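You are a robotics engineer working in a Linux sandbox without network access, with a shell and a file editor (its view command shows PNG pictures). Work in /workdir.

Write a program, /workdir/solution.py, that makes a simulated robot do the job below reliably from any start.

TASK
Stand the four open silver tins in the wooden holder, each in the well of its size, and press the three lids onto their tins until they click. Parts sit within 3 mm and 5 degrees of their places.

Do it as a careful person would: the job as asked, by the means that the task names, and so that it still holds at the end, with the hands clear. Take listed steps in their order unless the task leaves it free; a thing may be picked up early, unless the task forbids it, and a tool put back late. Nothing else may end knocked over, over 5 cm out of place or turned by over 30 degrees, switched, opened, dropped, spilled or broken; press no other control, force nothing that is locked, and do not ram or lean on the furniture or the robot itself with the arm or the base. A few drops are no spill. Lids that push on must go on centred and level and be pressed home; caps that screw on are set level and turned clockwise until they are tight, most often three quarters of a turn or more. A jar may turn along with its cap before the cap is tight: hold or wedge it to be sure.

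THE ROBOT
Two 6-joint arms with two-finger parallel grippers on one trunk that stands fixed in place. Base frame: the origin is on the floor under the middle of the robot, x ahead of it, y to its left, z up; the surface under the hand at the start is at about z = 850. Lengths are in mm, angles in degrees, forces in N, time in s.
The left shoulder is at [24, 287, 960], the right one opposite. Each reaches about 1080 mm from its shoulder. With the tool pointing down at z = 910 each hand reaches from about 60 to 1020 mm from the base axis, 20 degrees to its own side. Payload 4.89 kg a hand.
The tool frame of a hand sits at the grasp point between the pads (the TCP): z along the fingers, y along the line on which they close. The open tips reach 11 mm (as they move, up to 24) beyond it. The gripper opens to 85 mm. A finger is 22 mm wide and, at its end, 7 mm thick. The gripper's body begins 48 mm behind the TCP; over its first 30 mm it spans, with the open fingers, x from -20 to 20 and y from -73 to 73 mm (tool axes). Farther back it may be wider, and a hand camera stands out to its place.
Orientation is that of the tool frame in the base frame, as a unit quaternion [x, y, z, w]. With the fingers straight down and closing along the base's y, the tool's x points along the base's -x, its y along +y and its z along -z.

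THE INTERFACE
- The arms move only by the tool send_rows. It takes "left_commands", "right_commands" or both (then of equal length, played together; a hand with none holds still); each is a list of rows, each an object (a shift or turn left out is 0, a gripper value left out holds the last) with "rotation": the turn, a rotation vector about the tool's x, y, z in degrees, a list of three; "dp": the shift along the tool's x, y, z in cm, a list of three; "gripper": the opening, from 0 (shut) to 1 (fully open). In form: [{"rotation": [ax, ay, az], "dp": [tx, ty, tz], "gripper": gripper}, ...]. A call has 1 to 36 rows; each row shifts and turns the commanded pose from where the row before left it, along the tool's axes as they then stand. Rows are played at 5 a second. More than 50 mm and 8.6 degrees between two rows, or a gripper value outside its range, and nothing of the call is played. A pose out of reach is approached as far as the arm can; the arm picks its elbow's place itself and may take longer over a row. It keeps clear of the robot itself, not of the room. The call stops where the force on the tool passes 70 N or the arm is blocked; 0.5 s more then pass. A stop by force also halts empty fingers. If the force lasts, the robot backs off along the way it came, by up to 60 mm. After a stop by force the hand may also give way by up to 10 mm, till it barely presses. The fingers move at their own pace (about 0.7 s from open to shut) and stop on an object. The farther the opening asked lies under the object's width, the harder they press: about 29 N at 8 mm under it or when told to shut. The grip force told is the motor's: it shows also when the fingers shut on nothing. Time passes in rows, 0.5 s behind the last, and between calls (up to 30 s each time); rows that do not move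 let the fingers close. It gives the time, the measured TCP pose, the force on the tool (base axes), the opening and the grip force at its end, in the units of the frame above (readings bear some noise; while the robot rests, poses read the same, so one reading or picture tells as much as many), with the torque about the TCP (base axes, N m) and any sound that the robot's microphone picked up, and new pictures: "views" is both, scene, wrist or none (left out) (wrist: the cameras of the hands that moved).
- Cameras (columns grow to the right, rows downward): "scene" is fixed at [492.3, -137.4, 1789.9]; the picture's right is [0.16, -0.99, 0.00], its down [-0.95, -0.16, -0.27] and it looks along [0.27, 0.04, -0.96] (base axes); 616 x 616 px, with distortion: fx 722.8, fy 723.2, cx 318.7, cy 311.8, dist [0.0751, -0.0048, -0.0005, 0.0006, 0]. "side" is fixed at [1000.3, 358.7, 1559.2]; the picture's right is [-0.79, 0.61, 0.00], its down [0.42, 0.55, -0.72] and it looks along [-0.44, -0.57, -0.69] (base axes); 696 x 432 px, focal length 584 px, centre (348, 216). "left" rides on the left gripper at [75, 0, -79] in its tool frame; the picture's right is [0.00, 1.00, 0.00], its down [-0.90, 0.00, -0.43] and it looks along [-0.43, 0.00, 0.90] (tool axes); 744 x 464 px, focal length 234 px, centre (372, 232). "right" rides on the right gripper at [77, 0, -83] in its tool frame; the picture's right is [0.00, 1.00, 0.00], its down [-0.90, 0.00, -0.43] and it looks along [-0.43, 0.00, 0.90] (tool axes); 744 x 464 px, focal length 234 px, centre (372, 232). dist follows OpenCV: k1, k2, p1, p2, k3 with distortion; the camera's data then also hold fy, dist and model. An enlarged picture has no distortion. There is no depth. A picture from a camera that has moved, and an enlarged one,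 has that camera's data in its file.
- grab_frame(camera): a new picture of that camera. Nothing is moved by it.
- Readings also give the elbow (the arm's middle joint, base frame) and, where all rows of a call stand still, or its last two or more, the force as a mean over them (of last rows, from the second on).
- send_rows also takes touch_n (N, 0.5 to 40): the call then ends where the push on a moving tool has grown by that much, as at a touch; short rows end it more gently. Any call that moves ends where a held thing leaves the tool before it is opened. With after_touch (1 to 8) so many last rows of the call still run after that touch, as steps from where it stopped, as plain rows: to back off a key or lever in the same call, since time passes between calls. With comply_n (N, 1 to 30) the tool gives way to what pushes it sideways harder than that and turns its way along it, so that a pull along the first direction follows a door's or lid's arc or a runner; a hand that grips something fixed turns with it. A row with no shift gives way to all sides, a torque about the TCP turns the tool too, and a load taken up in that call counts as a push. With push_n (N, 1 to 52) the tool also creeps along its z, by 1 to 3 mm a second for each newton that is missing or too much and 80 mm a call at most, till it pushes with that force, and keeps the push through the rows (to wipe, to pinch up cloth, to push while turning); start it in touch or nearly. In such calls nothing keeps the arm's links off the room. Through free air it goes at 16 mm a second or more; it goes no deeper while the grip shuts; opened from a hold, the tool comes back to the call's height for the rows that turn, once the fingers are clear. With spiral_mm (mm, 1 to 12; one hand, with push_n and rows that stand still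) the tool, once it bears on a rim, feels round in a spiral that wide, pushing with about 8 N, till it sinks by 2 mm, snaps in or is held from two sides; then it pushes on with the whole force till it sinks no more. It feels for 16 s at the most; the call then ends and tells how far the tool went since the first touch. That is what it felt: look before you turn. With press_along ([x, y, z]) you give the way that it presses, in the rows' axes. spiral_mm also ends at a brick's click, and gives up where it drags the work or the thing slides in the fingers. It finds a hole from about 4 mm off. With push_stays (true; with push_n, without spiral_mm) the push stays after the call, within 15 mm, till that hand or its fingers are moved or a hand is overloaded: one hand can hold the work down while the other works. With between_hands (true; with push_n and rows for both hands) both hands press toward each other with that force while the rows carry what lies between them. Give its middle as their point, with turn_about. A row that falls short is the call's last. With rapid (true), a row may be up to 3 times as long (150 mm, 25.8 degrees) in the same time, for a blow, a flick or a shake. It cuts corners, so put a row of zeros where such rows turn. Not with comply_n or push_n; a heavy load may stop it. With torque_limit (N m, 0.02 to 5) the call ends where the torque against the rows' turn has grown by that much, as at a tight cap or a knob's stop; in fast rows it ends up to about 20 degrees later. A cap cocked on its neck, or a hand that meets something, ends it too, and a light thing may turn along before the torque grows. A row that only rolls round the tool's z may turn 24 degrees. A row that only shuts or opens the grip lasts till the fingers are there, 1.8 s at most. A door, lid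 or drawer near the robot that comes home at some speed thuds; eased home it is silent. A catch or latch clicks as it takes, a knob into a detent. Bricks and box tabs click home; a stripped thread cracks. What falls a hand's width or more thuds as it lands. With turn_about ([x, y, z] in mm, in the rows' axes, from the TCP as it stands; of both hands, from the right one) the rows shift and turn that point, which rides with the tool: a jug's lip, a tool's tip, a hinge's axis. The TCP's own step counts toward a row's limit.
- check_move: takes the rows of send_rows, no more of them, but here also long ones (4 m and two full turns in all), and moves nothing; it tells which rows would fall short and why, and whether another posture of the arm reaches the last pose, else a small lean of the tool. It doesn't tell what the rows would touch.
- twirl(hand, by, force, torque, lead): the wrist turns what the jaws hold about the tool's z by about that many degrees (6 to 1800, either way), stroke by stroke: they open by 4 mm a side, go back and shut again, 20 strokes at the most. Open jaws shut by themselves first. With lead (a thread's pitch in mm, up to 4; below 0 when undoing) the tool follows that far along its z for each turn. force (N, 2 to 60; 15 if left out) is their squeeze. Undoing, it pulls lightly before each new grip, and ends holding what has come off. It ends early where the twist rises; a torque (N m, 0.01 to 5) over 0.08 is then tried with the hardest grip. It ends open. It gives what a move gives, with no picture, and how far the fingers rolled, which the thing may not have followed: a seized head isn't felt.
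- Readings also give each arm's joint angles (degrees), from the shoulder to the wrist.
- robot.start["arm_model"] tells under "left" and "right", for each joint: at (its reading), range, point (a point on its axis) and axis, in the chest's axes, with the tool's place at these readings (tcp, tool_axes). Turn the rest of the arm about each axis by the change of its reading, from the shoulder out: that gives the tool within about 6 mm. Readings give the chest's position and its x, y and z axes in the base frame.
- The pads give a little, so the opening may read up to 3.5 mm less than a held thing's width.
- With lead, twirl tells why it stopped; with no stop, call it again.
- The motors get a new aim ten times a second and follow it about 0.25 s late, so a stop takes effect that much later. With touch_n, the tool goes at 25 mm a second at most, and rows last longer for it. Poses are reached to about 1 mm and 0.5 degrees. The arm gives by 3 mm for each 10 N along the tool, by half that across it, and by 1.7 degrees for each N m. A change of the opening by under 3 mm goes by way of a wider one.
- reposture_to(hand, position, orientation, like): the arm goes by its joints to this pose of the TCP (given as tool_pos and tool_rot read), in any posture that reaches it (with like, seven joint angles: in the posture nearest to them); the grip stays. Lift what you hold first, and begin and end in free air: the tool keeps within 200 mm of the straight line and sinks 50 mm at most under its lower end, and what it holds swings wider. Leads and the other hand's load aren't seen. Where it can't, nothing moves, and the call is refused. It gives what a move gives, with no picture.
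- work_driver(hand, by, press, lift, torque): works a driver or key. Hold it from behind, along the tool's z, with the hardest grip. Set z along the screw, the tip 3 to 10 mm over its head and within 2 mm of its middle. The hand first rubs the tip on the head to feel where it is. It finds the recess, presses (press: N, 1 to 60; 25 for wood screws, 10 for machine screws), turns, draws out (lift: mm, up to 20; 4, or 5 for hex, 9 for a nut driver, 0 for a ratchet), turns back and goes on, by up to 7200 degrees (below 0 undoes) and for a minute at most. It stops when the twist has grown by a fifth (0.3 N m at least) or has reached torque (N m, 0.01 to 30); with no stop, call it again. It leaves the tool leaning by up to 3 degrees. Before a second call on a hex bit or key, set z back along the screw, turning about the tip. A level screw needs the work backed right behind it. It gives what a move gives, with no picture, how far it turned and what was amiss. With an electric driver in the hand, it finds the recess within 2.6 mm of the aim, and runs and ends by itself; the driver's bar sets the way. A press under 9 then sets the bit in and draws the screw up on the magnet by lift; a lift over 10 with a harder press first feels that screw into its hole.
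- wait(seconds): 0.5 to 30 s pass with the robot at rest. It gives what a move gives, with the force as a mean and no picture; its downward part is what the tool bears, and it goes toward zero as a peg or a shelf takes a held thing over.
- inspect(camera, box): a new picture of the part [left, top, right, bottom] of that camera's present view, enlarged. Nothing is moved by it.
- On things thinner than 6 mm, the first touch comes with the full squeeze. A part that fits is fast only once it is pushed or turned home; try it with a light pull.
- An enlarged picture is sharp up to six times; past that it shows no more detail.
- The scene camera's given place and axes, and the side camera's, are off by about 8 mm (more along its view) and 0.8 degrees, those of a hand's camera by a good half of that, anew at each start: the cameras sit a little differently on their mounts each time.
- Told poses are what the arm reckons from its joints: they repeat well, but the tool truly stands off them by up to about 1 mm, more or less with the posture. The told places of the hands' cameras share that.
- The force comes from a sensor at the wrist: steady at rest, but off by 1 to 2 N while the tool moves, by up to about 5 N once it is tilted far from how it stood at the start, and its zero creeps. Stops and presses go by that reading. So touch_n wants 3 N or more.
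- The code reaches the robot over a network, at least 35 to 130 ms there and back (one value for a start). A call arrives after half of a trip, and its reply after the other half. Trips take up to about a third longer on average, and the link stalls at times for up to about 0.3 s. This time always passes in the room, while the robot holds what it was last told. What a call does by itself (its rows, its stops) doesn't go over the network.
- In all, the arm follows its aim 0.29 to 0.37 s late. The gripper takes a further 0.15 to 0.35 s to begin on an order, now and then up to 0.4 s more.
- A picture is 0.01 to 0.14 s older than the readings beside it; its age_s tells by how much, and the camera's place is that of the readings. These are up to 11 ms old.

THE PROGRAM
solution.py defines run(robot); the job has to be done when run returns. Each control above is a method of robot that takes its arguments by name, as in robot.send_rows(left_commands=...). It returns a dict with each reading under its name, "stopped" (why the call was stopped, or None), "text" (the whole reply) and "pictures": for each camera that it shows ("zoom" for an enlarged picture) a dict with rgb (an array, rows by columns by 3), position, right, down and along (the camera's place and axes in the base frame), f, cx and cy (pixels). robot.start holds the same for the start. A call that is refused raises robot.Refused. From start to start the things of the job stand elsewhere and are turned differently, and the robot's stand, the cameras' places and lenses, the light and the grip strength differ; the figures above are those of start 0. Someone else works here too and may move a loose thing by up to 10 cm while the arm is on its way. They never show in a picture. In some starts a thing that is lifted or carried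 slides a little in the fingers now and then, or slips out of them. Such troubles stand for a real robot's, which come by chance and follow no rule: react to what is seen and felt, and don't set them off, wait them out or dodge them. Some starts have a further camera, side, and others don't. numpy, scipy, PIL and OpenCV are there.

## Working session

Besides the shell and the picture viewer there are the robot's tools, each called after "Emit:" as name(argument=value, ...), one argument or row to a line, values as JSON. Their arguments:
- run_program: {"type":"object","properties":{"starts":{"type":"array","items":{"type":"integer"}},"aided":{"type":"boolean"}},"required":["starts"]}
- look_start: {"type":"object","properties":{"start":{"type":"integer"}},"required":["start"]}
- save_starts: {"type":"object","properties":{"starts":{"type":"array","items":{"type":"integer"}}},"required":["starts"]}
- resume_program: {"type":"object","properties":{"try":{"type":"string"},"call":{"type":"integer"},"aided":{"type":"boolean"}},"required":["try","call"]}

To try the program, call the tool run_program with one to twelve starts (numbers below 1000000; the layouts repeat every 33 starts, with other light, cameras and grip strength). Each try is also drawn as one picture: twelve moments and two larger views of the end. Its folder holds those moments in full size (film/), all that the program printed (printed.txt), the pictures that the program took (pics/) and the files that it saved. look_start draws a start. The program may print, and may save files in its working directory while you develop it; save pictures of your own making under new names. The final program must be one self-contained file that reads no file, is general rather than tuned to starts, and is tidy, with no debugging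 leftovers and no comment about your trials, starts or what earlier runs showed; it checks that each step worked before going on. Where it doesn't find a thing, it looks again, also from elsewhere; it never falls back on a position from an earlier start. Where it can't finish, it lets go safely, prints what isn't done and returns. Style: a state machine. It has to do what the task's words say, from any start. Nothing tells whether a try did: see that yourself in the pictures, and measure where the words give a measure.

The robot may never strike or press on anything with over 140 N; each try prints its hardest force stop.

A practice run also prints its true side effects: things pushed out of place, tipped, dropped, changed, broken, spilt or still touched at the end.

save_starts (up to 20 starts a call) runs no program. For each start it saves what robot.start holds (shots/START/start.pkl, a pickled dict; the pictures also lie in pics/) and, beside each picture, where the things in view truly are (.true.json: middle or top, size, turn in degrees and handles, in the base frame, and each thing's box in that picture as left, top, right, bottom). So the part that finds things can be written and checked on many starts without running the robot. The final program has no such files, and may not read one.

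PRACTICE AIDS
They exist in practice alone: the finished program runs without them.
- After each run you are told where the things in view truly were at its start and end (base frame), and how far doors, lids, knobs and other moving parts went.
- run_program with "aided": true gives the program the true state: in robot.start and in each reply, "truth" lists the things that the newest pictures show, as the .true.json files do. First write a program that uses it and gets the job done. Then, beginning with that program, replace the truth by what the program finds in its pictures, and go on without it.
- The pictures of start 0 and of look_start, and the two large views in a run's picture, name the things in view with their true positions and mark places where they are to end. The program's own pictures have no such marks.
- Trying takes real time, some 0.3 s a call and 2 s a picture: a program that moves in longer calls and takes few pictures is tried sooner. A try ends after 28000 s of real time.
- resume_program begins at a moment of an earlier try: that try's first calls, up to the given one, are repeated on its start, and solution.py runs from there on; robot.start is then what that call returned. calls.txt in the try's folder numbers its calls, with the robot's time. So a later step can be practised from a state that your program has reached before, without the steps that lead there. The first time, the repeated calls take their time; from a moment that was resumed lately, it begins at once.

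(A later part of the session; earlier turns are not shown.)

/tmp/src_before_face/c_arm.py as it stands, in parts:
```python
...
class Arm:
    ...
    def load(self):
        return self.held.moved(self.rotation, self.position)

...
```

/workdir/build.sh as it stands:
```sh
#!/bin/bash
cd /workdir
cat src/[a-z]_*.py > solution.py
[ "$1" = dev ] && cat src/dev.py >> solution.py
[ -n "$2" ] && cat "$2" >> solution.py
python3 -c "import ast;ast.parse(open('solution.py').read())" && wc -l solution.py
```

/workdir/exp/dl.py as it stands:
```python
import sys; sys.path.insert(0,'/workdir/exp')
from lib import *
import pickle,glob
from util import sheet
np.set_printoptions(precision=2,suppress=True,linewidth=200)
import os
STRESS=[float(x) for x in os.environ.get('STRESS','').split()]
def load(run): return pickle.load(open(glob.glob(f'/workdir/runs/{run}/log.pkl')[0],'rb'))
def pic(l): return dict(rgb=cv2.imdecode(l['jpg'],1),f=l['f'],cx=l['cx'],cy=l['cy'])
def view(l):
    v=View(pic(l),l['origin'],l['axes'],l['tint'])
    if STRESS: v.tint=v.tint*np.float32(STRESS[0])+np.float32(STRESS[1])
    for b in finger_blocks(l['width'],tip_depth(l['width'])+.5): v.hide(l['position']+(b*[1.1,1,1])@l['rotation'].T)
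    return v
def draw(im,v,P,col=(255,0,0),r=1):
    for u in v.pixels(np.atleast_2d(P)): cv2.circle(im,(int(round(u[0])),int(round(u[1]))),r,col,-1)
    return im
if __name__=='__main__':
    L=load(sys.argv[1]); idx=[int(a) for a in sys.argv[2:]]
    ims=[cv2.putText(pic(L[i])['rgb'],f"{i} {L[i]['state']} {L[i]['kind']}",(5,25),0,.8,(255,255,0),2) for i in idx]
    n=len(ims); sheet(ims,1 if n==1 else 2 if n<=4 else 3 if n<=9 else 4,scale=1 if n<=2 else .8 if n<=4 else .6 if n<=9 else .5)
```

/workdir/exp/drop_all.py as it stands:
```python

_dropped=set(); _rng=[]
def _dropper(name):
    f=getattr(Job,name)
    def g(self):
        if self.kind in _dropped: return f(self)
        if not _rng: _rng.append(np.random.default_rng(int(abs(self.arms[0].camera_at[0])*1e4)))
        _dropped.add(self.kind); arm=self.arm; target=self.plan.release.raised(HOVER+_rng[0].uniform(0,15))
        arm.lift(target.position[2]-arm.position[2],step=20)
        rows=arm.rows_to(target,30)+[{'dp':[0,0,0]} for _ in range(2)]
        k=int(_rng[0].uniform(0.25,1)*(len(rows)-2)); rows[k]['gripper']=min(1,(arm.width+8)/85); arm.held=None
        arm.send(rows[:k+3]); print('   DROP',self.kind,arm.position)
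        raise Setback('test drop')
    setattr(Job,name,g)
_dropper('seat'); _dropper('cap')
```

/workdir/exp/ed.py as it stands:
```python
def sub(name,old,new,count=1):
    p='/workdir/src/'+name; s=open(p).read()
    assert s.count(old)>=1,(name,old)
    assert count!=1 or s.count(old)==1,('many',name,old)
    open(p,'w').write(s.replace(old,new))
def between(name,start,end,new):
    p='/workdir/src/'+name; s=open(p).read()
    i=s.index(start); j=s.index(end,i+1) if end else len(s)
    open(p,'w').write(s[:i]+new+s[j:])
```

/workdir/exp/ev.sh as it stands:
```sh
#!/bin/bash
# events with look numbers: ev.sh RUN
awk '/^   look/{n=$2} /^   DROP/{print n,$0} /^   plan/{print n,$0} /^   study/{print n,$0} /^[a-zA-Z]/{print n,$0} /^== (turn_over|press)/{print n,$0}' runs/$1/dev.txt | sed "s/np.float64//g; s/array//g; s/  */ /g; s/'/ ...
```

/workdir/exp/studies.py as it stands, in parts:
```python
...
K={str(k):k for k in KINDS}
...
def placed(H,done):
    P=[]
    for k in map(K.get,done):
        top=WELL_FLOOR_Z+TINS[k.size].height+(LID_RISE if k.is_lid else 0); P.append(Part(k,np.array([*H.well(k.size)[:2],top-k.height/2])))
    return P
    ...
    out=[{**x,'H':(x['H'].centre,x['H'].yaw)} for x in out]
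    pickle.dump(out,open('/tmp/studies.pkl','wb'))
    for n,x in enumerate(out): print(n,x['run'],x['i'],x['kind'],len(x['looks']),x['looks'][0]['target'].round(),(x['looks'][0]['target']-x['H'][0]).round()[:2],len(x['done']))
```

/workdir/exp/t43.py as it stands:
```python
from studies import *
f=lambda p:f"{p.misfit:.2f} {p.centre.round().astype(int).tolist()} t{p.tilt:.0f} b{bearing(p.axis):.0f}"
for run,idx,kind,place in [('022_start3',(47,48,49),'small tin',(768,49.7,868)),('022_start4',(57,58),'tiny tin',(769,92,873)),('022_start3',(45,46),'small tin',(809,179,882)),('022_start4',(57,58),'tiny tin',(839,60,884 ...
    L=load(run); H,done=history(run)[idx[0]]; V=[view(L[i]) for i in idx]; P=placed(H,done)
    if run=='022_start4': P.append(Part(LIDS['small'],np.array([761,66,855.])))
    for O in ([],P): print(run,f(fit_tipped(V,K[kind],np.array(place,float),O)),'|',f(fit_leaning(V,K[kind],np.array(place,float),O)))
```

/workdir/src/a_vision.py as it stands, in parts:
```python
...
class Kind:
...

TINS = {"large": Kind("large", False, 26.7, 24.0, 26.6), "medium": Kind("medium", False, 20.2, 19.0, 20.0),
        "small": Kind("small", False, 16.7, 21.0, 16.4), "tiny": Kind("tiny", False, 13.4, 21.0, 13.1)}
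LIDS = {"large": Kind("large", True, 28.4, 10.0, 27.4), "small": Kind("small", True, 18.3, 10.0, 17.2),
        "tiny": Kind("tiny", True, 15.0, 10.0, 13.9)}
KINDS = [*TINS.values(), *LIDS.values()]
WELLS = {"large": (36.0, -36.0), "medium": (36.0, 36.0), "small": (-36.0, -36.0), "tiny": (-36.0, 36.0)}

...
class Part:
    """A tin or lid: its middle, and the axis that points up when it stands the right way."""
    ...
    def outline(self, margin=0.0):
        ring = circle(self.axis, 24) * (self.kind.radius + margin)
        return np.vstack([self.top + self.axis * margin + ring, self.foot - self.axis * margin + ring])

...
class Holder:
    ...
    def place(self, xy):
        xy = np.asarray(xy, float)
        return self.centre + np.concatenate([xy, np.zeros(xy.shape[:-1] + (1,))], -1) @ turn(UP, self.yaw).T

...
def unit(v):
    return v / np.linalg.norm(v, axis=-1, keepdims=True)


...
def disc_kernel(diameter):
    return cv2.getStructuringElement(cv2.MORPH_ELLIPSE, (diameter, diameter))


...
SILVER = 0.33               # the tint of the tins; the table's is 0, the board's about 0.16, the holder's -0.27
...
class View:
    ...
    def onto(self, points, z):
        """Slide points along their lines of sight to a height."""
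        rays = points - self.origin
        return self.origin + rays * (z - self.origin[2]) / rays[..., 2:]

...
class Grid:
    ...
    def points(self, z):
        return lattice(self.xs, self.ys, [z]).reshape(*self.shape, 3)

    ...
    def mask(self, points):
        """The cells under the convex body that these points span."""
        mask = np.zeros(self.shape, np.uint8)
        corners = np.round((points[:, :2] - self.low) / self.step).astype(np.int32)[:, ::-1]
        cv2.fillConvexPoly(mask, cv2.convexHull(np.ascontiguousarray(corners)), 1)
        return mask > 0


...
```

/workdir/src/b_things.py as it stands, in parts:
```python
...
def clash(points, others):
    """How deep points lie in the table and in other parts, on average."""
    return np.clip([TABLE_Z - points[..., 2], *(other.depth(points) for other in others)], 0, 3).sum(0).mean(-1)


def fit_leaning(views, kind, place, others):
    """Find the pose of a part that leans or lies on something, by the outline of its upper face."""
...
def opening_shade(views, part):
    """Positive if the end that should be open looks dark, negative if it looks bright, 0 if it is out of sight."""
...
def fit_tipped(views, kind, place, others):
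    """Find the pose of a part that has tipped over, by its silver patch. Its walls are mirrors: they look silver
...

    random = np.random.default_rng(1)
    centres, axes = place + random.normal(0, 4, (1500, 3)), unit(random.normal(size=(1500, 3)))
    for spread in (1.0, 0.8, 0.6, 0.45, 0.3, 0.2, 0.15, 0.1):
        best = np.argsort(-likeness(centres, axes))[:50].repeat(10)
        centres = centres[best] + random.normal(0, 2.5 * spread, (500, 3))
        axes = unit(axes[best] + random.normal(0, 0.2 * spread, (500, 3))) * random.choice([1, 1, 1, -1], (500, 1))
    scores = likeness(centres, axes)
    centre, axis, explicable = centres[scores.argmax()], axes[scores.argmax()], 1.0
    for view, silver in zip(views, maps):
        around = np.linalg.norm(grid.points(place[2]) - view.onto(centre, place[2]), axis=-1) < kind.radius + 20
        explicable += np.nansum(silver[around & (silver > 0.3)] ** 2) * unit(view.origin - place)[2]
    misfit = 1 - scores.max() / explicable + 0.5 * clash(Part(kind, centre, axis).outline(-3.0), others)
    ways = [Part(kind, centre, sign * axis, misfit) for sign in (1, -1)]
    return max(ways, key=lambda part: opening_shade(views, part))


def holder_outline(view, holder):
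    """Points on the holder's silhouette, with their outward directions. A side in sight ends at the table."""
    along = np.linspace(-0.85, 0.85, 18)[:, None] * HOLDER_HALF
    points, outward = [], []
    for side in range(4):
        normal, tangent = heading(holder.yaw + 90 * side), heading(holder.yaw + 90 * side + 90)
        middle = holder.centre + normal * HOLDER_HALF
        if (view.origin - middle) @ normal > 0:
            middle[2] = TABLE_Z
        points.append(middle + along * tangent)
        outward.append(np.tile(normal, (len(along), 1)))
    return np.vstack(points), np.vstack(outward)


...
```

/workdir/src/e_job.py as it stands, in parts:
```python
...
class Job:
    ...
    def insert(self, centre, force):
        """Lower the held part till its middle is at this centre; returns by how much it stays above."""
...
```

View /workdir/pics/a.png

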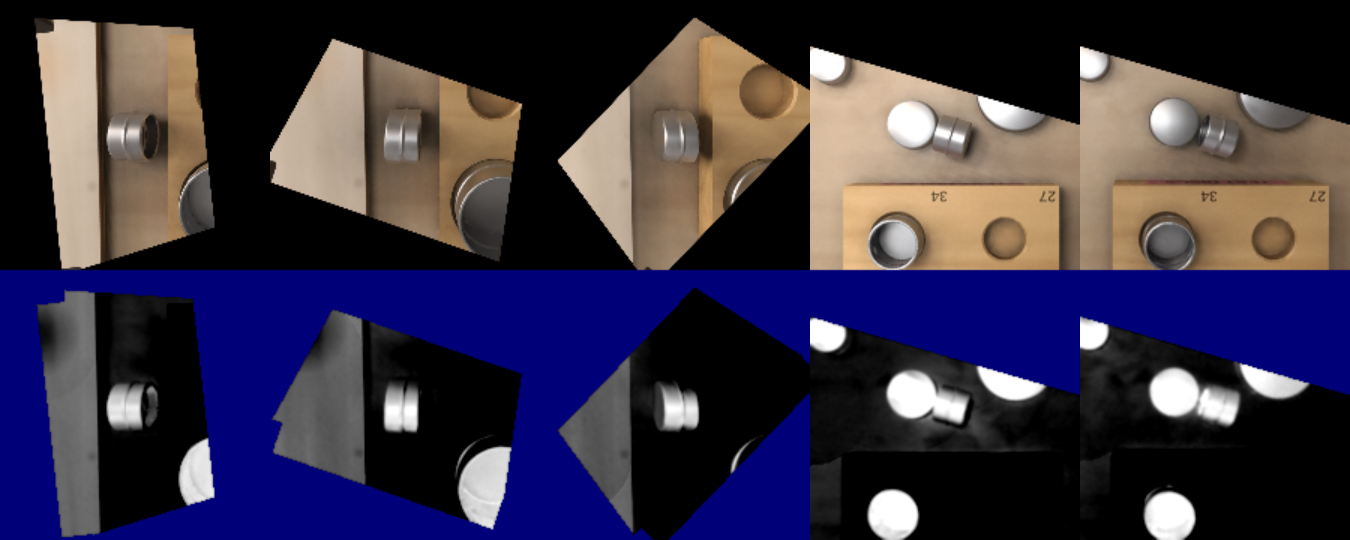

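```bash
cd /workdir; cat > exp/t42.py <<'EOF'
from studies import *
from multiprocessing import Pool
cv2.setNumThreads(1)
S=pickle.load(open('/tmp/studies.pkl','rb'))
def one(n):
    x=S[n]; V=[view(l) for l in x['looks']]; kind=K[x['kind']]; place=x['looks'][0]['target']
    if len(V)<2: return ''
    P=placed(Holder(*x['H']),x['done']-{x['kind']})
    a=fit_leaning(V,kind,place,P); b=fit_tipped(V,kind,place,P); W=[view(l) for l in x['scan']]
    c=fit_leaning(W,kind,place,P); d=fit_tipped(W,kind,place,P)
    f=lambda p:f"{p.misfit:.2f} t{p.tilt:.0f}"
    return f"{n} {x['kind'][0]}{x['kind'][-3]} L{f(a)} T{f(b)} |{c.misfit:.2f} {d.misfit:.2f};"
print(' '.join(Pool().map(one,range(len(S)),1)).replace('0.','.'))
EOF
python3 exp/t42.py; python3 - <<'EOF'
import sys,re; sys.path.insert(0,'exp')
from ed import *
between('a_vision.py','''    kernel = disc_kernel(int(72''','''    return np.where(hidden, np.nan, (filled''','''    bridged = np.where(hidden, 1.0, cv2.medianBlur(filled, 5)).astype(np.float32)
    ground = np.clip(cv2.morphologyEx(bridged, cv2.MORPH_OPEN, disc_kernel(int(72 / grid.step) | 1)), 0, SILVER - 0.13)
''')
EOF
awk 'length>120' src/[a-z]_*.py; sed -i "s/np.array(\[761,66,855.\])))/np.array([761,66,855.]))); P.append(Part(LIDS['large'],np.array([738,139,855.])))/" exp/t43.py; python3 exp/t43.py;  python3 exp/t42.py
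```

```text
0 lt L-.07 t3 T-.04 t177 |.04 -.08; 1 ll L.81 t141 T.41 t39 |1.00 .26; 2 sl L1.11 t35 T.07 t58 |1.05 .07; 3 ll L-.10 t14 T-.10 t12 |-.09 -.10;  5 mt L.99 t54 T.10 t95 |1.00 .06; 6 ll L-.09 t14 T.10 t13 |-.04 -.08; 7 sl L.95 t152 T.10 t58 |.94 .08; 8 mt L-.09 t1 T.06 t7 |-.07 -1.10; 9 lt L.18 t2 T.06 t158 |.23 .04; 10 lt L.31 t21 T.23 t177 |-.02 .12; 11 lt L-.04 t21 T.05 t163 |-.02 .04; 12 ll L.00 t23 T-.06 t51 |.11 -.12; 13 sl L-.10 t29 T-.08 t50 |-.06 .07; 14 sl L-.01 t18 T.14 t35 |.20 .08; 15 sl L.64 t145 T.10 t150 |.42 .07; 16 st L.48 t5 T.12 t167 |.37 .09; 17 st L.43 t5 T.06 t13 |.36 .06;   20 sl L.83 t19 T.04 t54 |.33 .03; 21 ll L-.00 t22 T-.10 t20 |-.05 -.17; 22 sl L.25 t27 T-.08 t31 |.32 -.05; 23 sl L.14 t28 T.19 t50 |.17 -.03; 24 tl L.87 t144 T.00 t34 |.69 -.44; 25 sl L1.20 t29 T-.60 t49 |1.10 1.48; 26 st L.80 t45 T.08 t109 |.82 .01; 27 ll L-.08 t15 T.04 t14 |.00 .04; 28 sl L-.09 t31 T.71 t20 |-.09 1.09; 29 ll L.87 t155 T.33 t41 |1.00 .23; 30 ll L.90 t26 T.36 t39 |.94 .24; 31 ll L.85 t25 T.41 t41 |1.03 .30;  33 ll L.86 t24 T.33 t37 |1.02 .22; 34 tt L-.02 t43 T.05 t40 |.00 .08; 35 tt L.75 t51 T-.03 t80 |.61 -.03; 36 tt L.68 t45 T-.02 t80 |.60 -.04; 37 st L-.02 t9 T.01 t4 |-.00 .02; 38 tt L.53 t42 T.08 t92 |.33 .05; 39 tt L.77 t57 T.10 t90 |.55 .05; 40 tt L.50 t39 T.05 t90 |.31 .04; 41 tt L.59 t45 T.21 t90 |.46 .11; 42 tt L.55 t57 T.09 t91 |.40 .06; 43 tt L.52 t50 T.07 t89 |.38 .04; 44 tt L.56 t30 T.02 t89 |.33 .02; 45 tt L-.07 t39 T.06 t38 |-.05 .07; 46 st L-.02 t9 T.03 t7 |-.01 .03; 47 tt L.51 t39 T.09 t91 |.35 .06; 48 tl L-.06 t120 T.22 t87 |-.03 .15; 49 tt L.69 t50 T.08 t91 |.34 .08; 50 st L1.01 t67 T.43 t130 |.89 .21; 51 tt L.58 t43 T.18 t92 |.46 .08; 52 tt L.66 t66 T.17 t89 |.45 .13;
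022_start3 0.26 [769, 47, 866] t98 b85 | 1.03 [765, 55, 866] t51 b-64
022_start3 0.26 [769, 47, 866] t98 b85 | 1.03 [765, 55, 866] t51 b-64
022_start4 0.47 [761, 69, 870] t117 b-104 | 0.47 [764, 99, 866] t56 b-37
022_start4 0.01 [769, 95, 863] t84 b-108 | 0.47 [763, 97, 867] t55 b-28
022_start3 0.06 [814, 184, 868] t21 b-128 | 0.05 [809, 178, 876] t15 b-130
022_start3 1.39 [810, 177, 874] t91 b76 | 0.44 [799, 167, 891] t14 b92
022_start4 0.16 [841, 59, 877] t149 b-16 | 0.13 [838, 61, 881] t16 b131
022_start4 1.98 [837, 58, 877] t149 b-63 | 0.40 [836, 68, 896] t48 b-125
0 lt L-.07 t3 T-.04 t175 |.04 -.08; 1 ll L.81 t141 T.41 t39 |1.00 .26; 2 sl L1.11 t35 T.07 t59 |1.05 .07; 3 ll L-.10 t14 T-.10 t12 |-.09 -.10;  5 mt L.99 t54 T.07 t95 |1.00 .06; 6 ll L-.09 t14 T.10 t13 |-.04 -.08; 7 sl L.95 t152 T.10 t59 |.94 .08; 8 mt L-.09 t1 T.06 t7 |-.07 -1.10; 9 lt L.18 t2 T.06 t158 |.23 .04; 10 lt L.31 t21 T.25 t176 |-.02 .12; 11 lt L-.04 t21 T.03 t165 |-.02 .04; 12 ll L.00 t23 T-.06 t51 |.11 -.12; 13 sl L-.10 t29 T-.08 t50 |-.06 .07; 14 sl L-.01 t18 T.14 t35 |.20 .08; 15 sl L.64 t145 T.10 t150 |.42 .07; 16 st L.48 t5 T.12 t167 |.37 .09; 17 st L.43 t5 T.06 t13 |.36 .06;   20 sl L.83 t19 T.05 t53 |.33 .03; 21 ll L-.00 t22 T-.10 t20 |-.05 -.17; 22 sl L.25 t27 T-.08 t31 |.32 -.05; 23 sl L.14 t28 T.19 t50 |.17 -.03; 24 tl L.87 t144 T.00 t34 |.69 -.44; 25 sl L1.20 t29 T-.60 t49 |1.10 1.48; 26 st L.80 t45 T.08 t109 |.82 .01; 27 ll L-.08 t15 T.04 t14 |.00 .04; 28 sl L-.09 t31 T.71 t20 |-.09 1.09; 29 ll L.87 t155 T.34 t40 |1.00 .23; 30 ll L.90 t26 T.36 t39 |.94 .24; 31 ll L.85 t25 T.41 t41 |1.03 .30;  33 ll L.86 t24 T.33 t37 |1.02 .22; 34 tt L-.02 t43 T.05 t40 |.00 .08; 35 tt L.75 t51 T-.02 t80 |.61 -.03; 36 tt L.68 t45 T-.02 t80 |.60 -.04; 37 st L-.02 t9 T.01 t4 |-.00 .02; 38 tt L.53 t42 T.07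 t92 |.33 .05; 39 tt L.77 t57 T.09 t90 |.55 .05; 40 tt L.50 t39 T.03 t92 |.31 .04; 41 tt L.59 t45 T.17 t89 |.46 .11; 42 tt L.55 t57 T.06 t91 |.40 .06; 43 tt L.52 t50 T.06 t89 |.38 .04; 44 tt L.56 t30 T.02 t89 |.33 .02; 45 tt L-.07 t39 T.06 t38 |-.05 .07; 46 st L-.02 t9 T.03 t7 |-.01 .03; 47 tt L.51 t39 T.08 t91 |.35 .06; 48 tl L-.06 t120 T.22 t87 |-.03 .15; 49 tt L.69 t50 T.08 t91 |.34 .08; 50 st L1.01 t67 T.34 t130 |.89 .21; 51 tt L.58 t43 T.14 t91 |.46 .08; 52 tt L.66 t66 T.16 t89 |.45 .13;
```

```bash
cd /workdir; python3 - <<'EOF'
import sys,re; sys.path.insert(0,'exp')
from ed import *
between('b_things.py','''    centre, axis, explicable = centres''','''def holder_outline''','''    part, explicable, hidden = Part(kind, centres[scores.argmax()], axes[scores.argmax()]), 1.0, []
    for view, silver in zip(views, maps):
        around = np.linalg.norm(grid.points(place[2]) - view.onto(part.centre, place[2]), axis=-1) < kind.radius + 20
        explicable += np.nansum(silver[around & (silver > 0.3)] ** 2) * unit(view.origin - place)[2]
        hidden.append(np.isnan(silver[grid.mask(view.onto(part.outline(), place[2]))]).mean())
    part.misfit = max(0.0, 1 - scores.max() / explicable) + np.mean(hidden) + 0.5 * clash(part.outline(-3.0), others)
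    return max(part, replace(part, axis=-part.axis), key=lambda way: opening_shade(views, way))


''')
EOF
awk 'length>120' src/[a-z]_*.py; python3 exp/t43.py;  python3 exp/t42.py
```

```text
022_start3 0.26 [769, 47, 866] t98 b85 | 1.03 [765, 55, 866] t51 b-64
022_start3 0.26 [769, 47, 866] t98 b85 | 1.03 [765, 55, 866] t51 b-64
022_start4 0.47 [761, 69, 870] t117 b-104 | 0.47 [764, 99, 866] t56 b-37
022_start4 0.13 [769, 95, 863] t84 b-108 | 0.47 [763, 97, 867] t55 b-28
022_start3 0.06 [814, 184, 868] t21 b-128 | 0.05 [809, 178, 876] t15 b-130
022_start3 2.38 [810, 177, 874] t91 b76 | 0.44 [799, 167, 891] t14 b92
022_start4 0.16 [841, 59, 877] t149 b-16 | 0.13 [838, 61, 881] t16 b131
022_start4 2.97 [837, 58, 877] t149 b-63 | 0.40 [836, 68, 896] t48 b-125
0 lt L-.07 t3 T.00 t175 |.04 .00; 1 ll L.81 t141 T.41 t39 |1.00 .26; 2 sl L1.11 t35 T.07 t59 |1.05 .07; 3 ll L-.10 t14 T.12 t12 |-.09 .07;  5 mt L.99 t54 T.07 t95 |1.00 .06; 6 ll L-.09 t14 T.45 t13 |-.04 .24; 7 sl L.95 t152 T.10 t59 |.94 .08; 8 mt L-.09 t1 T.88 t7 |-.07 1.42; 9 lt L.18 t2 T.06 t158 |.23 .04; 10 lt L.31 t21 T.25 t176 |-.02 .12; 11 lt L-.04 t21 T.03 t165 |-.02 .04; 12 ll L.00 t23 T.60 t51 |.11 .63; 13 sl L-.10 t29 T.62 t50 |-.06 .84; 14 sl L-.01 t18 T.14 t35 |.20 .08; 15 sl L.64 t145 T.10 t150 |.42 .07; 16 st L.48 t5 T.12 t167 |.37 .09; 17 st L.43 t5 T.06 t13 |.36 .06;   20 sl L.83 t19 T.05 t53 |.33 .03; 21 ll L-.00 t22 T.71 t20 |-.05 .68; 22 sl L.25 t27 T.37 t31 |.32 .43; 23 sl L.14 t28 T.81 t50 |.17 .53; 24 tl L.87 t144 T1.04 t34 |.69 1.13; 25 sl L1.20 t29 T1.53 t49 |1.10 2.47; 26 st L.80 t45 T.08 t109 |.82 .01; 27 ll L-.08 t15 T.32 t14 |.00 .30; 28 sl L-.09 t31 T1.50 t20 |-.09 1.90; 29 ll L.87 t155 T.34 t40 |1.00 .23; 30 ll L.90 t26 T.36 t39 |.94 .24; 31 ll L.85 t25 T.41 t41 |1.03 .30;  33 ll L.86 t24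 T.33 t37 |1.02 .22; 34 tt L-.02 t43 T.05 t40 |.00 .08; 35 tt L.75 t51 T.00 t80 |.61 .00; 36 tt L.68 t45 T.00 t80 |.60 .00; 37 st L-.02 t9 T.01 t4 |-.00 .02; 38 tt L.53 t42 T.07 t92 |.33 .05; 39 tt L.77 t57 T.09 t90 |.55 .05; 40 tt L.50 t39 T.03 t92 |.31 .04; 41 tt L.59 t45 T.17 t89 |.46 .11; 42 tt L.55 t57 T.06 t91 |.40 .06; 43 tt L.52 t50 T.06 t89 |.38 .04; 44 tt L.56 t30 T.02 t89 |.33 .02; 45 tt L-.07 t39 T.06 t38 |-.05 .07; 46 st L-.02 t9 T.03 t7 |-.01 .03; 47 tt L.51 t39 T.08 t91 |.35 .06; 48 tl L-.06 t120 T.22 t87 |-.03 .15; 49 tt L.69 t50 T.08 t91 |.34 .08; 50 st L1.01 t67 T.34 t130 |.89 .21; 51 tt L.58 t43 T.14 t91 |.46 .08; 52 tt L.66 t66 T.16 t89 |.45 .13;
```

```bash
cd /workdir; exp/ev.sh 022_start4 | awk '/DROP small lid/{p=1} p' | head -30
```

```text
163 DROP small lid [821.1 61.9 960.3]
170 study [906.3 132.8 884.2] None
179 study [789.5 61.1 865. ] (small lid, [789.7, 60.6, 864.5], 43, -178, 0.17)
179 plan [789.7 60.6 864.5] tilt 43 brg -178 None
179 pick (small lid): no hand can get at it
186 study [906.1 132.5 884.7] None
191 study [789.5 61.1 865.2] (small lid, [790.1, 60.8, 864.4], 42, -179, 0.16)
191 plan [790.1 60.8 864.4] tilt 42 brg -179 None
191 pick (small lid): no hand can get at it
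198 study [905.9 133. 884.6] None
203 study [789.6 61.2 865. ] (small lid, [789.8, 60.9, 864.5], 43, -179, 0.17)
203 plan [789.8 60.9 864.5] tilt 43 brg -179 None
203 pick (small lid): no hand can get at it
210 study [905.6 132.6 885.9] None
215 study [846. 62.4 868.6] (tiny tin, [842.2, 64.1, 858.8], 159, 76, 0.25)
222 study [789.7 61.1 864.8] (small lid, [789.9, 61.1, 864.3], 42, -178, 0.17)
222 plan [789.9 61.1 864.3] tilt 42 brg -178 None
222 pick (small lid): no hand can get at it
229 study [905.9 132.8 885.4] None
234 study [789.6 60.8 864.4] (small lid, [789.9, 60.7, 864. ], 42, -178, 0.16)
234 plan [789.9 60.7 864. ] tilt 42 brg -178 None
234 pick (small lid): no hand can get at it
241 study [905.9 132.5 885.7] None
246 study [789.2 61.2 865.9] (small lid, [789.6, 60.9, 864.8], 43, 180, 0.17)
246 plan [789.6 60.9 864.8] tilt 43 brg 180 (left, [776.7, 64.4, 880.5], -15, 40, [560.6, -0.4, 875.6], -30, -2, TO_TABLE, 108.9)
246 pick (small lid): the fingers met something on the way down
253 study [905.9 133.1 885.3] None
258 study [789. 61.4 865.5] (small lid, [790.3, 60.9, 864.8], 52, 178, 0.13)
258 plan [790.3 60.9 864.8] tilt 52 brg 178 (left, [780. , 64.1, 885.7], -17, 7, [568.3, -4.8, 876.5], -30, -44, TO_TABLE, 72.4)
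260 plan [558.3 -1.9 855. ] tilt 0 brg 0 (left, [558.3, -1.9, 875.1], -30, 0, [838.1, 59.3, 900.6], -30, 0, TO_GOAL, 6.1)
```

```bash
cd /workdir; python3 - <<'EOF'
import sys,re; sys.path.insert(0,'exp')
from ed import *
between('a_vision.py','TINS = {','LIDS = {','''TINS = {"tiny": Kind("tiny", False, 13.4, 21.0, 13.1), "small": Kind("small", False, 16.7, 21.0, 16.4),
        "medium": Kind("medium", False, 20.2, 19.0, 20.0), "large": Kind("large", False, 26.7, 24.0, 26.6)}
''')
sub('a_vision.py','''KINDS = [*TINS.values(), *LIDS.values()]
''','''KINDS = [*TINS.values(), *LIDS.values()]    # in this order, few open tins in the holder can swallow a dropped part
''')
EOF
./build.sh dev exp/drop_all.py; awk 'length>120' src/[a-z]_*.py
```

```text
1659 solution.py
```

Emit:
run_program(
  starts=[3,4,7,16,18,21],
)

```text
start 3: the program ran to its end; ended at 1032 s after 520 calls; force stops 0; side effects: none; picture: runs/023_start3/film.png
truly, at the start (base frame, mm): tiny silver tin middle [666.0, -46.0, 873.0], turned -152.0 degrees; small silver tin middle [801.0, -57.0, 873.0], turned -94.0 degrees; silver disc tin middle [731.0, -35.0, 871.0], turned -109.0 degrees; large silver tin middle [771.0, -165.0, 874.0], turned 119.0 degrees; tiny silver lid middle [640.0, 45.0, 855.0], turned -90.0 degrees; small silver lid middle [627.0, 101.0, 855.0], turned -46.0 degrees; large silver lid middle [632.0, 204.0, 855.0], turned -97.0 degrees; kitchen scale tare button middle [664.0, 345.0, 869.0], slid to -0.0 (shut 0.0, open 2.0); pick-up magnet middle [640.0, 270.0, 872.0], turned -90.0 degrees; kitchen scale middle [750.0, 400.0, 859.0], turned -90.0 degrees; glass bowl middle [666.0, -267.0, 890.0], turned -94.0 degrees; cell tester test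 button middle [690.0, 544.0, 876.0], slid to -0.0 (shut 0.0, open 5.0); small binder clip lever middle [669.0, -277.0, 879.0], turned to -0.0 degrees (shut 0.0, open 160.0); small binder clip jaw middle [665.0, -272.0, 874.0], turned to -0.0 degrees (shut 0.0, open 38.0); small binder clip lever middle [669.0, -277.0, 876.0], turned to -0.0 degrees (shut 0.0, open 160.0); small binder clip middle [665.0, -272.0, 872.0], turned -113.0 degrees
truly, at the end (base frame, mm): tiny silver tin middle [726.0, 36.0, 863.0], turned -99.0 degrees; small silver tin middle [741.0, 110.0, 874.0], turned -86.0 degrees; silver disc tin middle [811.0, 183.0, 873.0], turned -79.0 degrees; large silver tin middle [812.0, 109.0, 876.0], turned 41.0 degrees; tiny silver lid middle [640.0, 45.0, 855.0], turned -90.0 degrees; small silver lid middle [741.0, 110.0, 881.0], turned -90.0 degrees; large silver lid middle [812.0, 109.0, 884.0], turned -32.0 degrees; kitchen scale tare button middle [664.0, 345.0, 869.0], slid to -0.0 (shut 0.0, open 2.0); pick-up magnet middle [640.0, 270.0, 872.0], turned -90.0 degrees; cell tester spring contact middle [636.0, 605.0, 869.0], slid to -0.0 (shut 0.0, open 1.0); glass bowl middle [666.0, -267.0, 890.0], turned -94.0 degrees; small binder clip lever middle [669.0, -277.0, 879.0], turned to -0.0 degrees (shut 0.0, open 160.0); cell tester test button middle [690.0, 544.0, 876.0], slid to -0.0 (shut 0.0, open 5.0); small binder clip lever middle [669.0, -277.0, 876.0], turned to -0.0 degrees (shut 0.0, open 160.0); small binder clip jaw middle [665.0, -272.0, 874.0], turned to -0.0 degrees (shut 0.0, open 38.0); small binder clip middle [665.0, -272.0, 872.0], turned -113.0 degrees
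truly, parts that move: kitchen scale tare button slides from 0 (shut) to 2 (open) mm: -0 at the start, -0 to -0 on the way, -0 at the end; cell tester test button slides from 0 (shut) to 5 (open) mm: -0 at the start, -0 to -0 on the way, -0 at the end; small binder clip lever turns from 0 (shut) to 160 (open) degrees: -0 at the start, -0 to -0 on the way, -0 at the end; small binder clip jaw turns from 0 (shut) to 38 (open) degrees: -0 at the start, -0 to -0 on the way, -0 at the end; small binder clip lever turns from 0 (shut) to 160 (open) degrees: -0 at the start, -0 to -0 on the way, -0 at the end; small binder clip jaw turns from 0 (shut) to 38 (open) degrees: -0 at the start, -0 to -0 on the way, -0 at the end; small binder clip jaw turns from 0 (shut) to 38 (open) degrees: -0 at the start, -0 to -0 on the way, -0 at the end; cell tester spring contact slides from 0 (shut) to 1 (open) mm: -0 at the start, -0 to -0 on the way, -0 at the end
seat (tiny tin): test drop
search (tiny tin): it can't be found
seat (small tin): test drop
seat (medium tin): test drop
seat (large tin): test drop
search (tiny tin): it can't be found
cap (large lid): test drop
cap (small lid): test drop
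Not in place: tiny tin, tiny lid. t 1032.0

start 4: the program ran to its end; ended at 545 s after 322 calls; force stops 0; side effects: none; picture: runs/023_start4/film.png
truly, at the start (base frame, mm): tiny silver tin middle [754.0, -89.0, 873.0], turned -116.0 degrees; small silver tin middle [928.0, -131.0, 873.0], turned 11.0 degrees; silver disc tin middle [833.0, -123.0, 871.0], turned -93.0 degrees; large silver tin middle [902.0, -229.0, 874.0], turned -35.0 degrees; tiny silver lid middle [717.0, 5.0, 855.0], turned -90.0 degrees; small silver lid middle [761.0, 66.0, 855.0], turned -80.0 degrees; large silver lid middle [738.0, 139.0, 855.0], turned -98.0 degrees; glass bowl middle [783.0, -326.0, 890.0], turned -93.0 degrees; small binder clip jaw middle [782.0, -331.0, 874.0], turned to -0.0 degrees (shut 0.0, open 38.0); small binder clip lever middle [786.0, -336.0, 879.0], turned to -0.0 degrees (shut 0.0, open 160.0); small binder clip middle [781.0, -330.0, 872.0], turned -113.0 degrees; small binder clip lever middle [786.0, -336.0, 876.0], turned to -0.0 degrees (shut 0.0, open 160.0); pick-up magnet middle [740.0, 220.0, 872.0], turned -90.0 degrees; small binder clip jaw middle [802.0, -341.0, 879.0], turned to -0.0 degrees (shut 0.0, open 38.0); small binder clip middle [802.0, -341.0, 877.0], turned 73.0 degrees; kitchen scale tare button middle [764.0, 295.0, 869.0], slid to -0.0 (shut 0.0, open 2.0)
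truly, at the end (base frame, mm): tiny silver tin middle [840.0, 131.0, 874.0], turned -94.0 degrees; small silver tin middle [840.0, 58.0, 874.0], turned 23.0 degrees; silver disc tin middle [912.0, 131.0, 873.0], turned -63.0 degrees; large silver tin middle [911.0, 58.0, 876.0], turned -2.0 degrees; tiny silver lid middle [840.0, 131.0, 881.0], turned -70.0 degrees; small silver lid middle [840.0, 58.0, 881.0], turned -88.0 degrees; large silver lid middle [911.0, 58.0, 884.0], turned -67.0 degrees; glass bowl middle [783.0, -326.0, 890.0], turned -93.0 degrees; cell tester middle [769.0, 525.0, 862.0], turned -90.0 degrees; kitchen scale tare button middle [764.0, 295.0, 869.0], slid to -0.0 (shut 0.0, open 2.0); small binder clip lever middle [786.0, -336.0, 879.0], turned to -0.0 degrees (shut 0.0, open 160.0); cell tester test button middle [790.0, 494.0, 876.0], slid to -0.0 (shut 0.0, open 5.0); small binder clip jaw middle [782.0, -331.0, 874.0], turned to -0.0 degrees (shut 0.0, open 38.0); small binder clip middle [781.0, -330.0, 872.0], turned -113.0 degrees; small binder clip lever middle [786.0, -336.0, 876.0], turned to -0.0 degrees (shut 0.0, open 160.0); pick-up magnet middle [740.0, 220.0, 872.0], turned -90.0 degrees
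truly, parts that move: small binder clip jaw turns from 0 (shut) to 38 (open) degrees: -0 at the start, -0 to -0 on the way, -0 at the end; small binder clip lever turns from 0 (shut) to 160 (open) degrees: -0 at the start, -0 to -0 on the way, -0 at the end; small binder clip lever turns from 0 (shut) to 160 (open) degrees: -0 at the start, -0 to -0 on the way, -0 at the end; small binder clip jaw turns from 0 (shut) to 38 (open) degrees: -0 at the start, -0 to -0 on the way, -0 at the end; kitchen scale tare button slides from 0 (shut) to 2 (open) mm: -0 at the start, -0 to -0 on the way, -0 at the end; small binder clip jaw turns from 0 (shut) to 38 (open) degrees: -0 at the start, -0 to -0 on the way, -0 at the end; cell tester test button slides from 0 (shut) to 5 (open) mm: -0 at the start, -0 to -0 on the way, -0 at the end; small binder clip lever turns from 0 (shut) to 160 (open) degrees: -0 at the start, -0 to -0 on the way, -0 at the end
seat (tiny tin): test drop
seat (small tin): test drop
seat (medium tin): test drop
seat (large tin): test drop
cap (large lid): test drop
cap (small lid): test drop
cap (tiny lid): test drop
All four tins stand in their wells, and the lids are on. t 545.4

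start 7: the program ran to its end; ended at 682 s after 376 calls; force stops 0; side effects: none; picture: runs/023_start7/film.png
truly, at the start (base frame, mm): tiny silver tin middle [659.0, -216.0, 873.0], turned 16.0 degrees; small silver tin middle [820.0, -165.0, 873.0], turned -90.0 degrees; silver disc tin middle [722.0, -144.0, 871.0], turned -127.0 degrees; large silver tin middle [785.0, -265.0, 874.0], turned -90.0 degrees; tiny silver lid middle [640.0, -55.0, 855.0], turned -90.0 degrees; small silver lid middle [625.0, 19.0, 855.0], turned 18.0 degrees; large silver lid middle [644.0, 98.0, 855.0], turned -94.0 degrees; glass bowl middle [699.0, -384.0, 890.0], turned -90.0 degrees; small binder clip jaw middle [698.0, -389.0, 874.0], turned to -0.0 degrees (shut 0.0, open 38.0); small binder clip middle [698.0, -389.0, 872.0], turned -109.0 degrees; small binder clip jaw middle [719.0, -398.0, 879.0], turned to -0.0 degrees (shut 0.0, open 38.0); small binder clip middle [719.0, -398.0, 877.0], turned 77.0 degrees; pick-up magnet middle [640.0, 170.0, 872.0], turned -90.0 degrees; kitchen scale tare button middle [664.0, 245.0, 869.0], slid to -0.0 (shut 0.0, open 2.0); plywood base board middle [819.0, -245.0, 856.0], turned -85.0 degrees; kitchen scale middle [750.0, 300.0, 859.0], turned -90.0 degrees
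truly, at the end (base frame, mm): tiny silver tin middle [740.0, 82.0, 874.0], turned 33.0 degrees; small silver tin middle [740.0, 9.0, 874.0], turned -84.0 degrees; silver disc tin middle [811.0, 82.0, 873.0], turned -124.0 degrees; large silver tin middle [811.0, 8.0, 876.0], turned -117.0 degrees; tiny silver lid middle [740.0, 82.0, 881.0], turned -150.0 degrees; small silver lid middle [740.0, 9.0, 881.0], turned -176.0 degrees; large silver lid middle [811.0, 8.0, 884.0], turned -103.0 degrees; cell tester middle [669.0, 475.0, 862.0], turned -90.0 degrees; cell tester test button middle [690.0, 444.0, 876.0], slid to -0.0 (shut 0.0, open 5.0); glass bowl middle [699.0, -384.0, 890.0], turned -90.0 degrees; small binder clip lever middle [702.0, -394.0, 879.0], turned to -0.0 degrees (shut 0.0, open 160.0); small binder clip jaw middle [698.0, -389.0, 874.0], turned to -0.0 degrees (shut 0.0, open 38.0); small binder clip middle [698.0, -389.0, 872.0], turned -109.0 degrees; aa battery middle [637.0, 600.0, 857.0], turned -82.0 degrees; small binder clip jaw middle [719.0, -398.0, 879.0], turned to -0.0 degrees (shut 0.0, open 38.0); small binder clip middle [719.0, -398.0, 877.0], turned 77.0 degrees
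truly, parts that move: small binder clip jaw turns from 0 (shut) to 38 (open) degrees: -0 at the start, -0 to -0 on the way, -0 at the end; small binder clip jaw turns from 0 (shut) to 38 (open) degrees: -0 at the start, -0 to -0 on the way, -0 at the end; kitchen scale tare button slides from 0 (shut) to 2 (open) mm: -0 at the start, -0 to -0 on the way, -0 at the end; cell tester test button slides from 0 (shut) to 5 (open) mm: -0 at the start, -0 to -0 on the way, -0 at the end; bend of the ribbon cable turns from -80 (shut) to 80 (open) degrees: 0 at the start, 0 to 0 on the way, 0 at the end; small binder clip lever turns from 0 (shut) to 160 (open) degrees: -0 at the start, -0 to -0 on the way, -0 at the end; small binder clip jaw turns from 0 (shut) to 38 (open) degrees: -0 at the start, -0 to -0 on the way, -0 at the end; small binder clip lever turns from 0 (shut) to 160 (open) degrees: -0 at the start, -0 to -0 on the way, -0 at the end
seat (tiny tin): test drop
seat (small tin): test drop
seat (medium tin): test drop
seat (large tin): test drop
cap (large lid): test drop
cap (small lid): test drop
cap (tiny lid): test drop
All four tins stand in their wells, and the lids are on. t 682.1

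start 16: the program ran to its end; ended at 932 s after 479 calls; force stops 0; side effects: none; picture: runs/023_start16/film.png
truly, at the start (base frame, mm): tiny silver tin middle [732.0, -174.0, 873.0], turned 62.0 degrees; small silver tin middle [867.0, -74.0, 873.0], turned -94.0 degrees; silver disc tin middle [768.0, -60.0, 871.0], turned 67.0 degrees; large silver tin middle [826.0, -171.0, 874.0], turned -94.0 degrees; tiny silver lid middle [740.0, 45.0, 855.0], turned -90.0 degrees; small silver lid middle [751.0, 94.0, 855.0], turned 175.0 degrees; large silver lid middle [736.0, 184.0, 855.0], turned -98.0 degrees; glass bowl middle [732.0, -284.0, 890.0], turned -94.0 degrees; pick-up magnet middle [740.0, 270.0, 872.0], turned -90.0 degrees; small binder clip lever middle [735.0, -294.0, 879.0], turned to -0.0 degrees (shut 0.0, open 160.0); small binder clip jaw middle [731.0, -289.0, 874.0], turned to -0.0 degrees (shut 0.0, open 38.0); small binder clip middle [731.0, -289.0, 872.0], turned -113.0 degrees; small binder clip jaw middle [751.0, -299.0, 879.0], turned to -0.0 degrees (shut 0.0, open 38.0); kitchen scale tare button middle [764.0, 345.0, 869.0], slid to -0.0 (shut 0.0, open 2.0)
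truly, at the end (base frame, mm): tiny silver tin middle [946.0, 21.0, 863.0], turned 161.0 degrees; small silver tin middle [840.0, 109.0, 874.0], turned 2.0 degrees; silver disc tin middle [911.0, 181.0, 873.0], turned 90.0 degrees; large silver tin middle [912.0, 108.0, 876.0], turned -18.0 degrees; tiny silver lid middle [740.0, 45.0, 855.0], turned -90.0 degrees; small silver lid middle [840.0, 109.0, 881.0], turned -27.0 degrees; large silver lid middle [912.0, 108.0, 884.0], turned -74.0 degrees; glass bowl middle [732.0, -284.0, 890.0], turned -94.0 degrees; small binder clip lever middle [735.0, -294.0, 879.0], turned to -0.0 degrees (shut 0.0, open 160.0); small binder clip jaw middle [731.0, -289.0, 874.0], turned to -0.0 degrees (shut 0.0, open 38.0); small binder clip middle [731.0, -289.0, 872.0], turned -113.0 degrees; small binder clip jaw middle [751.0, -299.0, 879.0], turned to -0.0 degrees (shut 0.0, open 38.0); kitchen scale tare button middle [764.0, 345.0, 869.0], slid to -0.0 (shut 0.0, open 2.0); pick-up magnet middle [740.0, 270.0, 872.0], turned -90.0 degrees; cell tester test button middle [790.0, 544.0, 876.0], slid to -0.0 (shut 0.0, open 5.0); cell tester middle [769.0, 575.0, 862.0], turned -90.0 degrees
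truly, parts that move: small binder clip lever turns from 0 (shut) to 160 (open) degrees: -0 at the start, -0 to -0 on the way, -0 at the end; small binder clip jaw turns from 0 (shut) to 38 (open) degrees: -0 at the start, -0 to -0 on the way, -0 at the end; small binder clip jaw turns from 0 (shut) to 38 (open) degrees: -0 at the start, -0 to -0 on the way, -0 at the end; kitchen scale tare button slides from 0 (shut) to 2 (open) mm: -0 at the start, -0 to -0 on the way, -0 at the end; cell tester test button slides from 0 (shut) to 5 (open) mm: -0 at the start, -0 to -0 on the way, -0 at the end; bend of the ribbon cable turns from -80 (shut) to 80 (open) degrees: 0 at the start, 0 to 0 on the way, 0 at the end; small binder clip lever turns from 0 (shut) to 160 (open) degrees: -0 at the start, -0 to -0 on the way, -0 at the end; small binder clip lever turns from 0 (shut) to 160 (open) degrees: -0 at the start, -0 to -0 on the way, -0 at the end
seat (tiny tin): test drop
pick (tiny tin): no hand can get at it
pick (tiny tin): no hand can get at it
seat (small tin): test drop
seat (medium tin): test drop
seat (large tin): test drop
pick (tiny tin): no hand can get at it
pick (tiny tin): no hand can get at it
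search (tiny tin): it can't be found
cap (large lid): test drop
cap (small lid): test drop
Not in place: tiny tin, tiny lid. t 931.8

start 18: the program ran to its end; ended at 919 s after 520 calls; force stops 0; side effects: none; picture: runs/023_start18/film.png
truly, at the start (base frame, mm): tiny silver tin middle [653.0, -48.0, 873.0], turned -87.0 degrees; small silver tin middle [820.0, -15.0, 873.0], turned -90.0 degrees; silver disc tin middle [765.0, -38.0, 871.0], turned -166.0 degrees; large silver tin middle [785.0, -115.0, 874.0], turned -90.0 degrees; tiny silver lid middle [632.0, 96.0, 855.0], turned -90.0 degrees; small silver lid middle [645.0, 151.0, 855.0], turned -89.0 degrees; large silver lid middle [646.0, 244.0, 855.0], turned -103.0 degrees; pick-up magnet middle [640.0, 320.0, 872.0], turned -90.0 degrees; kitchen scale tare button middle [664.0, 395.0, 869.0], slid to -0.0 (shut 0.0, open 2.0); glass bowl middle [699.0, -234.0, 890.0], turned -90.0 degrees; kitchen scale middle [750.0, 450.0, 859.0], turned -90.0 degrees; small binder clip jaw middle [698.0, -239.0, 874.0], turned to -0.0 degrees (shut 0.0, open 38.0); small binder clip lever middle [702.0, -244.0, 879.0], turned to -0.0 degrees (shut 0.0, open 160.0); small binder clip middle [698.0, -238.0, 872.0], turned -109.0 degrees; small binder clip lever middle [702.0, -243.0, 876.0], turned to -0.0 degrees (shut 0.0, open 160.0); cell tester test button middle [690.0, 594.0, 876.0], slid to -0.0 (shut 0.0, open 5.0)
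truly, at the end (base frame, mm): tiny silver tin middle [740.0, 230.0, 874.0], turned 0.0 degrees; small silver tin middle [741.0, 159.0, 874.0], turned 3.0 degrees; silver disc tin middle [811.0, 231.0, 873.0], turned -139.0 degrees; large silver tin middle [812.0, 159.0, 876.0], turned -126.0 degrees; tiny silver lid middle [740.0, 230.0, 881.0], turned -133.0 degrees; small silver lid middle [741.0, 159.0, 881.0], turned -74.0 degrees; large silver lid middle [812.0, 159.0, 884.0], turned 48.0 degrees; pick-up magnet middle [640.0, 320.0, 872.0], turned -90.0 degrees; kitchen scale tare button middle [664.0, 395.0, 869.0], slid to -0.0 (shut 0.0, open 2.0); cell tester test button middle [690.0, 594.0, 876.0], slid to -0.0 (shut 0.0, open 5.0); cell tester middle [669.0, 625.0, 862.0], turned -90.0 degrees; usb stick middle [650.0, -650.0, 854.0], turned -65.0 degrees; glass bowl middle [699.0, -234.0, 890.0], turned -90.0 degrees; small binder clip lever middle [702.0, -244.0, 879.0], turned to -0.0 degrees (shut 0.0, open 160.0); small binder clip lever middle [702.0, -243.0, 876.0], turned to -0.0 degrees (shut 0.0, open 160.0); small binder clip jaw middle [698.0, -239.0, 874.0], turned to -0.0 degrees (shut 0.0, open 38.0)
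truly, parts that move: kitchen scale tare button slides from 0 (shut) to 2 (open) mm: -0 at the start, -0 to -0 on the way, -0 at the end; small binder clip jaw turns from 0 (shut) to 38 (open) degrees: -0 at the start, -0 to -0 on the way, -0 at the end; small binder clip lever turns from 0 (shut) to 160 (open) degrees: -0 at the start, -0 to -0 on the way, -0 at the end; small binder clip lever turns from 0 (shut) to 160 (open) degrees: -0 at the start, -0 to -0 on the way, -0 at the end; cell tester test button slides from 0 (shut) to 5 (open) mm: -0 at the start, -0 to -0 on the way, -0 at the end; small binder clip jaw turns from 0 (shut) to 38 (open) degrees: -0 at the start, -0 to -0 on the way, -0 at the end; small binder clip jaw turns from 0 (shut) to 38 (open) degrees: -0 at the start, -0 to -0 on the way, -0 at the end; bend of the ribbon cable turns from -80 (shut) to 80 (open) degrees: 0 at the start, 0 to 0 on the way, 0 at the end
seat (tiny tin): test drop
seat (small tin): test drop
seat (medium tin): test drop
seat (large tin): test drop
cap (large lid): test drop
cap (small lid): test drop
cap (tiny lid): test drop
All four tins stand in their wells, and the lids are on. t 919.1

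start 21: the program ran to its end; ended at 722 s after 419 calls; force stops 0; side effects: none; picture: runs/023_start21/film.png
truly, at the start (base frame, mm): tiny silver tin middle [740.0, -37.0, 873.0], turned 55.0 degrees; small silver tin middle [882.0, -57.0, 873.0], turned -95.0 degrees; silver disc tin middle [802.0, -30.0, 871.0], turned -78.0 degrees; large silver tin middle [839.0, -154.0, 874.0], turned -95.0 degrees; tiny silver lid middle [740.0, 45.0, 855.0], turned -90.0 degrees; small silver lid middle [757.0, 119.0, 855.0], turned -8.0 degrees; large silver lid middle [752.0, 194.0, 855.0], turned -79.0 degrees; pick-up magnet middle [740.0, 270.0, 872.0], turned -90.0 degrees; kitchen scale tare button middle [764.0, 345.0, 869.0], slid to -0.0 (shut 0.0, open 2.0); glass bowl middle [744.0, -265.0, 890.0], turned -95.0 degrees; small binder clip jaw middle [742.0, -270.0, 874.0], turned to -0.0 degrees (shut 0.0, open 38.0); small binder clip lever middle [746.0, -275.0, 879.0], turned to -0.0 degrees (shut 0.0, open 160.0); small binder clip middle [742.0, -269.0, 872.0], turned -114.0 degrees; small binder clip lever middle [746.0, -275.0, 876.0], turned to -0.0 degrees (shut 0.0, open 160.0); small binder clip jaw middle [762.0, -280.0, 879.0], turned to -0.0 degrees (shut 0.0, open 38.0); small binder clip middle [762.0, -280.0, 877.0], turned 72.0 degrees
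truly, at the end (base frame, mm): tiny silver tin middle [840.0, 181.0, 874.0], turned 64.0 degrees; small silver tin middle [840.0, 109.0, 874.0], turned -83.0 degrees; silver disc tin middle [912.0, 182.0, 873.0], turned -65.0 degrees; large silver tin middle [912.0, 109.0, 876.0], turned -104.0 degrees; tiny silver lid middle [840.0, 181.0, 881.0], turned -46.0 degrees; small silver lid middle [840.0, 109.0, 881.0], turned -128.0 degrees; large silver lid middle [912.0, 109.0, 884.0], turned -87.0 degrees; glass bowl middle [744.0, -265.0, 890.0], turned -95.0 degrees; kitchen scale tare button middle [764.0, 345.0, 869.0], slid to -0.0 (shut 0.0, open 2.0); small binder clip lever middle [746.0, -275.0, 879.0], turned to -0.0 degrees (shut 0.0, open 160.0); small binder clip lever middle [746.0, -275.0, 876.0], turned to -0.0 degrees (shut 0.0, open 160.0); pick-up magnet middle [740.0, 270.0, 872.0], turned -90.0 degrees; small binder clip jaw middle [742.0, -270.0, 874.0], turned to -0.0 degrees (shut 0.0, open 38.0); small binder clip middle [742.0, -269.0, 872.0], turned -114.0 degrees; small binder clip jaw middle [762.0, -280.0, 879.0], turned to -0.0 degrees (shut 0.0, open 38.0); small binder clip middle [762.0, -280.0, 877.0], turned 72.0 degrees
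truly, parts that move: kitchen scale tare button slides from 0 (shut) to 2 (open) mm: -0 at the start, -0 to -0 on the way, -0 at the end; small binder clip jaw turns from 0 (shut) to 38 (open) degrees: -0 at the start, -0 to -0 on the way, -0 at the end; small binder clip lever turns from 0 (shut) to 160 (open) degrees: -0 at the start, -0 to -0 on the way, -0 at the end; small binder clip lever turns from 0 (shut) to 160 (open) degrees: -0 at the start, -0 to -0 on the way, -0 at the end; small binder clip jaw turns from 0 (shut) to 38 (open) degrees: -0 at the start, -0 to -0 on the way, -0 at the end; cell tester test button slides from 0 (shut) to 5 (open) mm: -0 at the start, -0 to -0 on the way, -0 at the end; small binder clip jaw turns from 0 (shut) to 38 (open) degrees: -0 at the start, -0 to -0 on the way, -0 at the end; small binder clip lever turns from 0 (shut) to 160 (open) degrees: -0 at the start, -0 to -0 on the way, -0 at the end
seat (tiny tin): test drop
seat (small tin): test drop
seat (medium tin): test drop
seat (large tin): test drop
cap (large lid): test drop
cap (small lid): test drop
cap (tiny lid): test drop
All four tins stand in their wells, and the lids are on. t 722.0
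```

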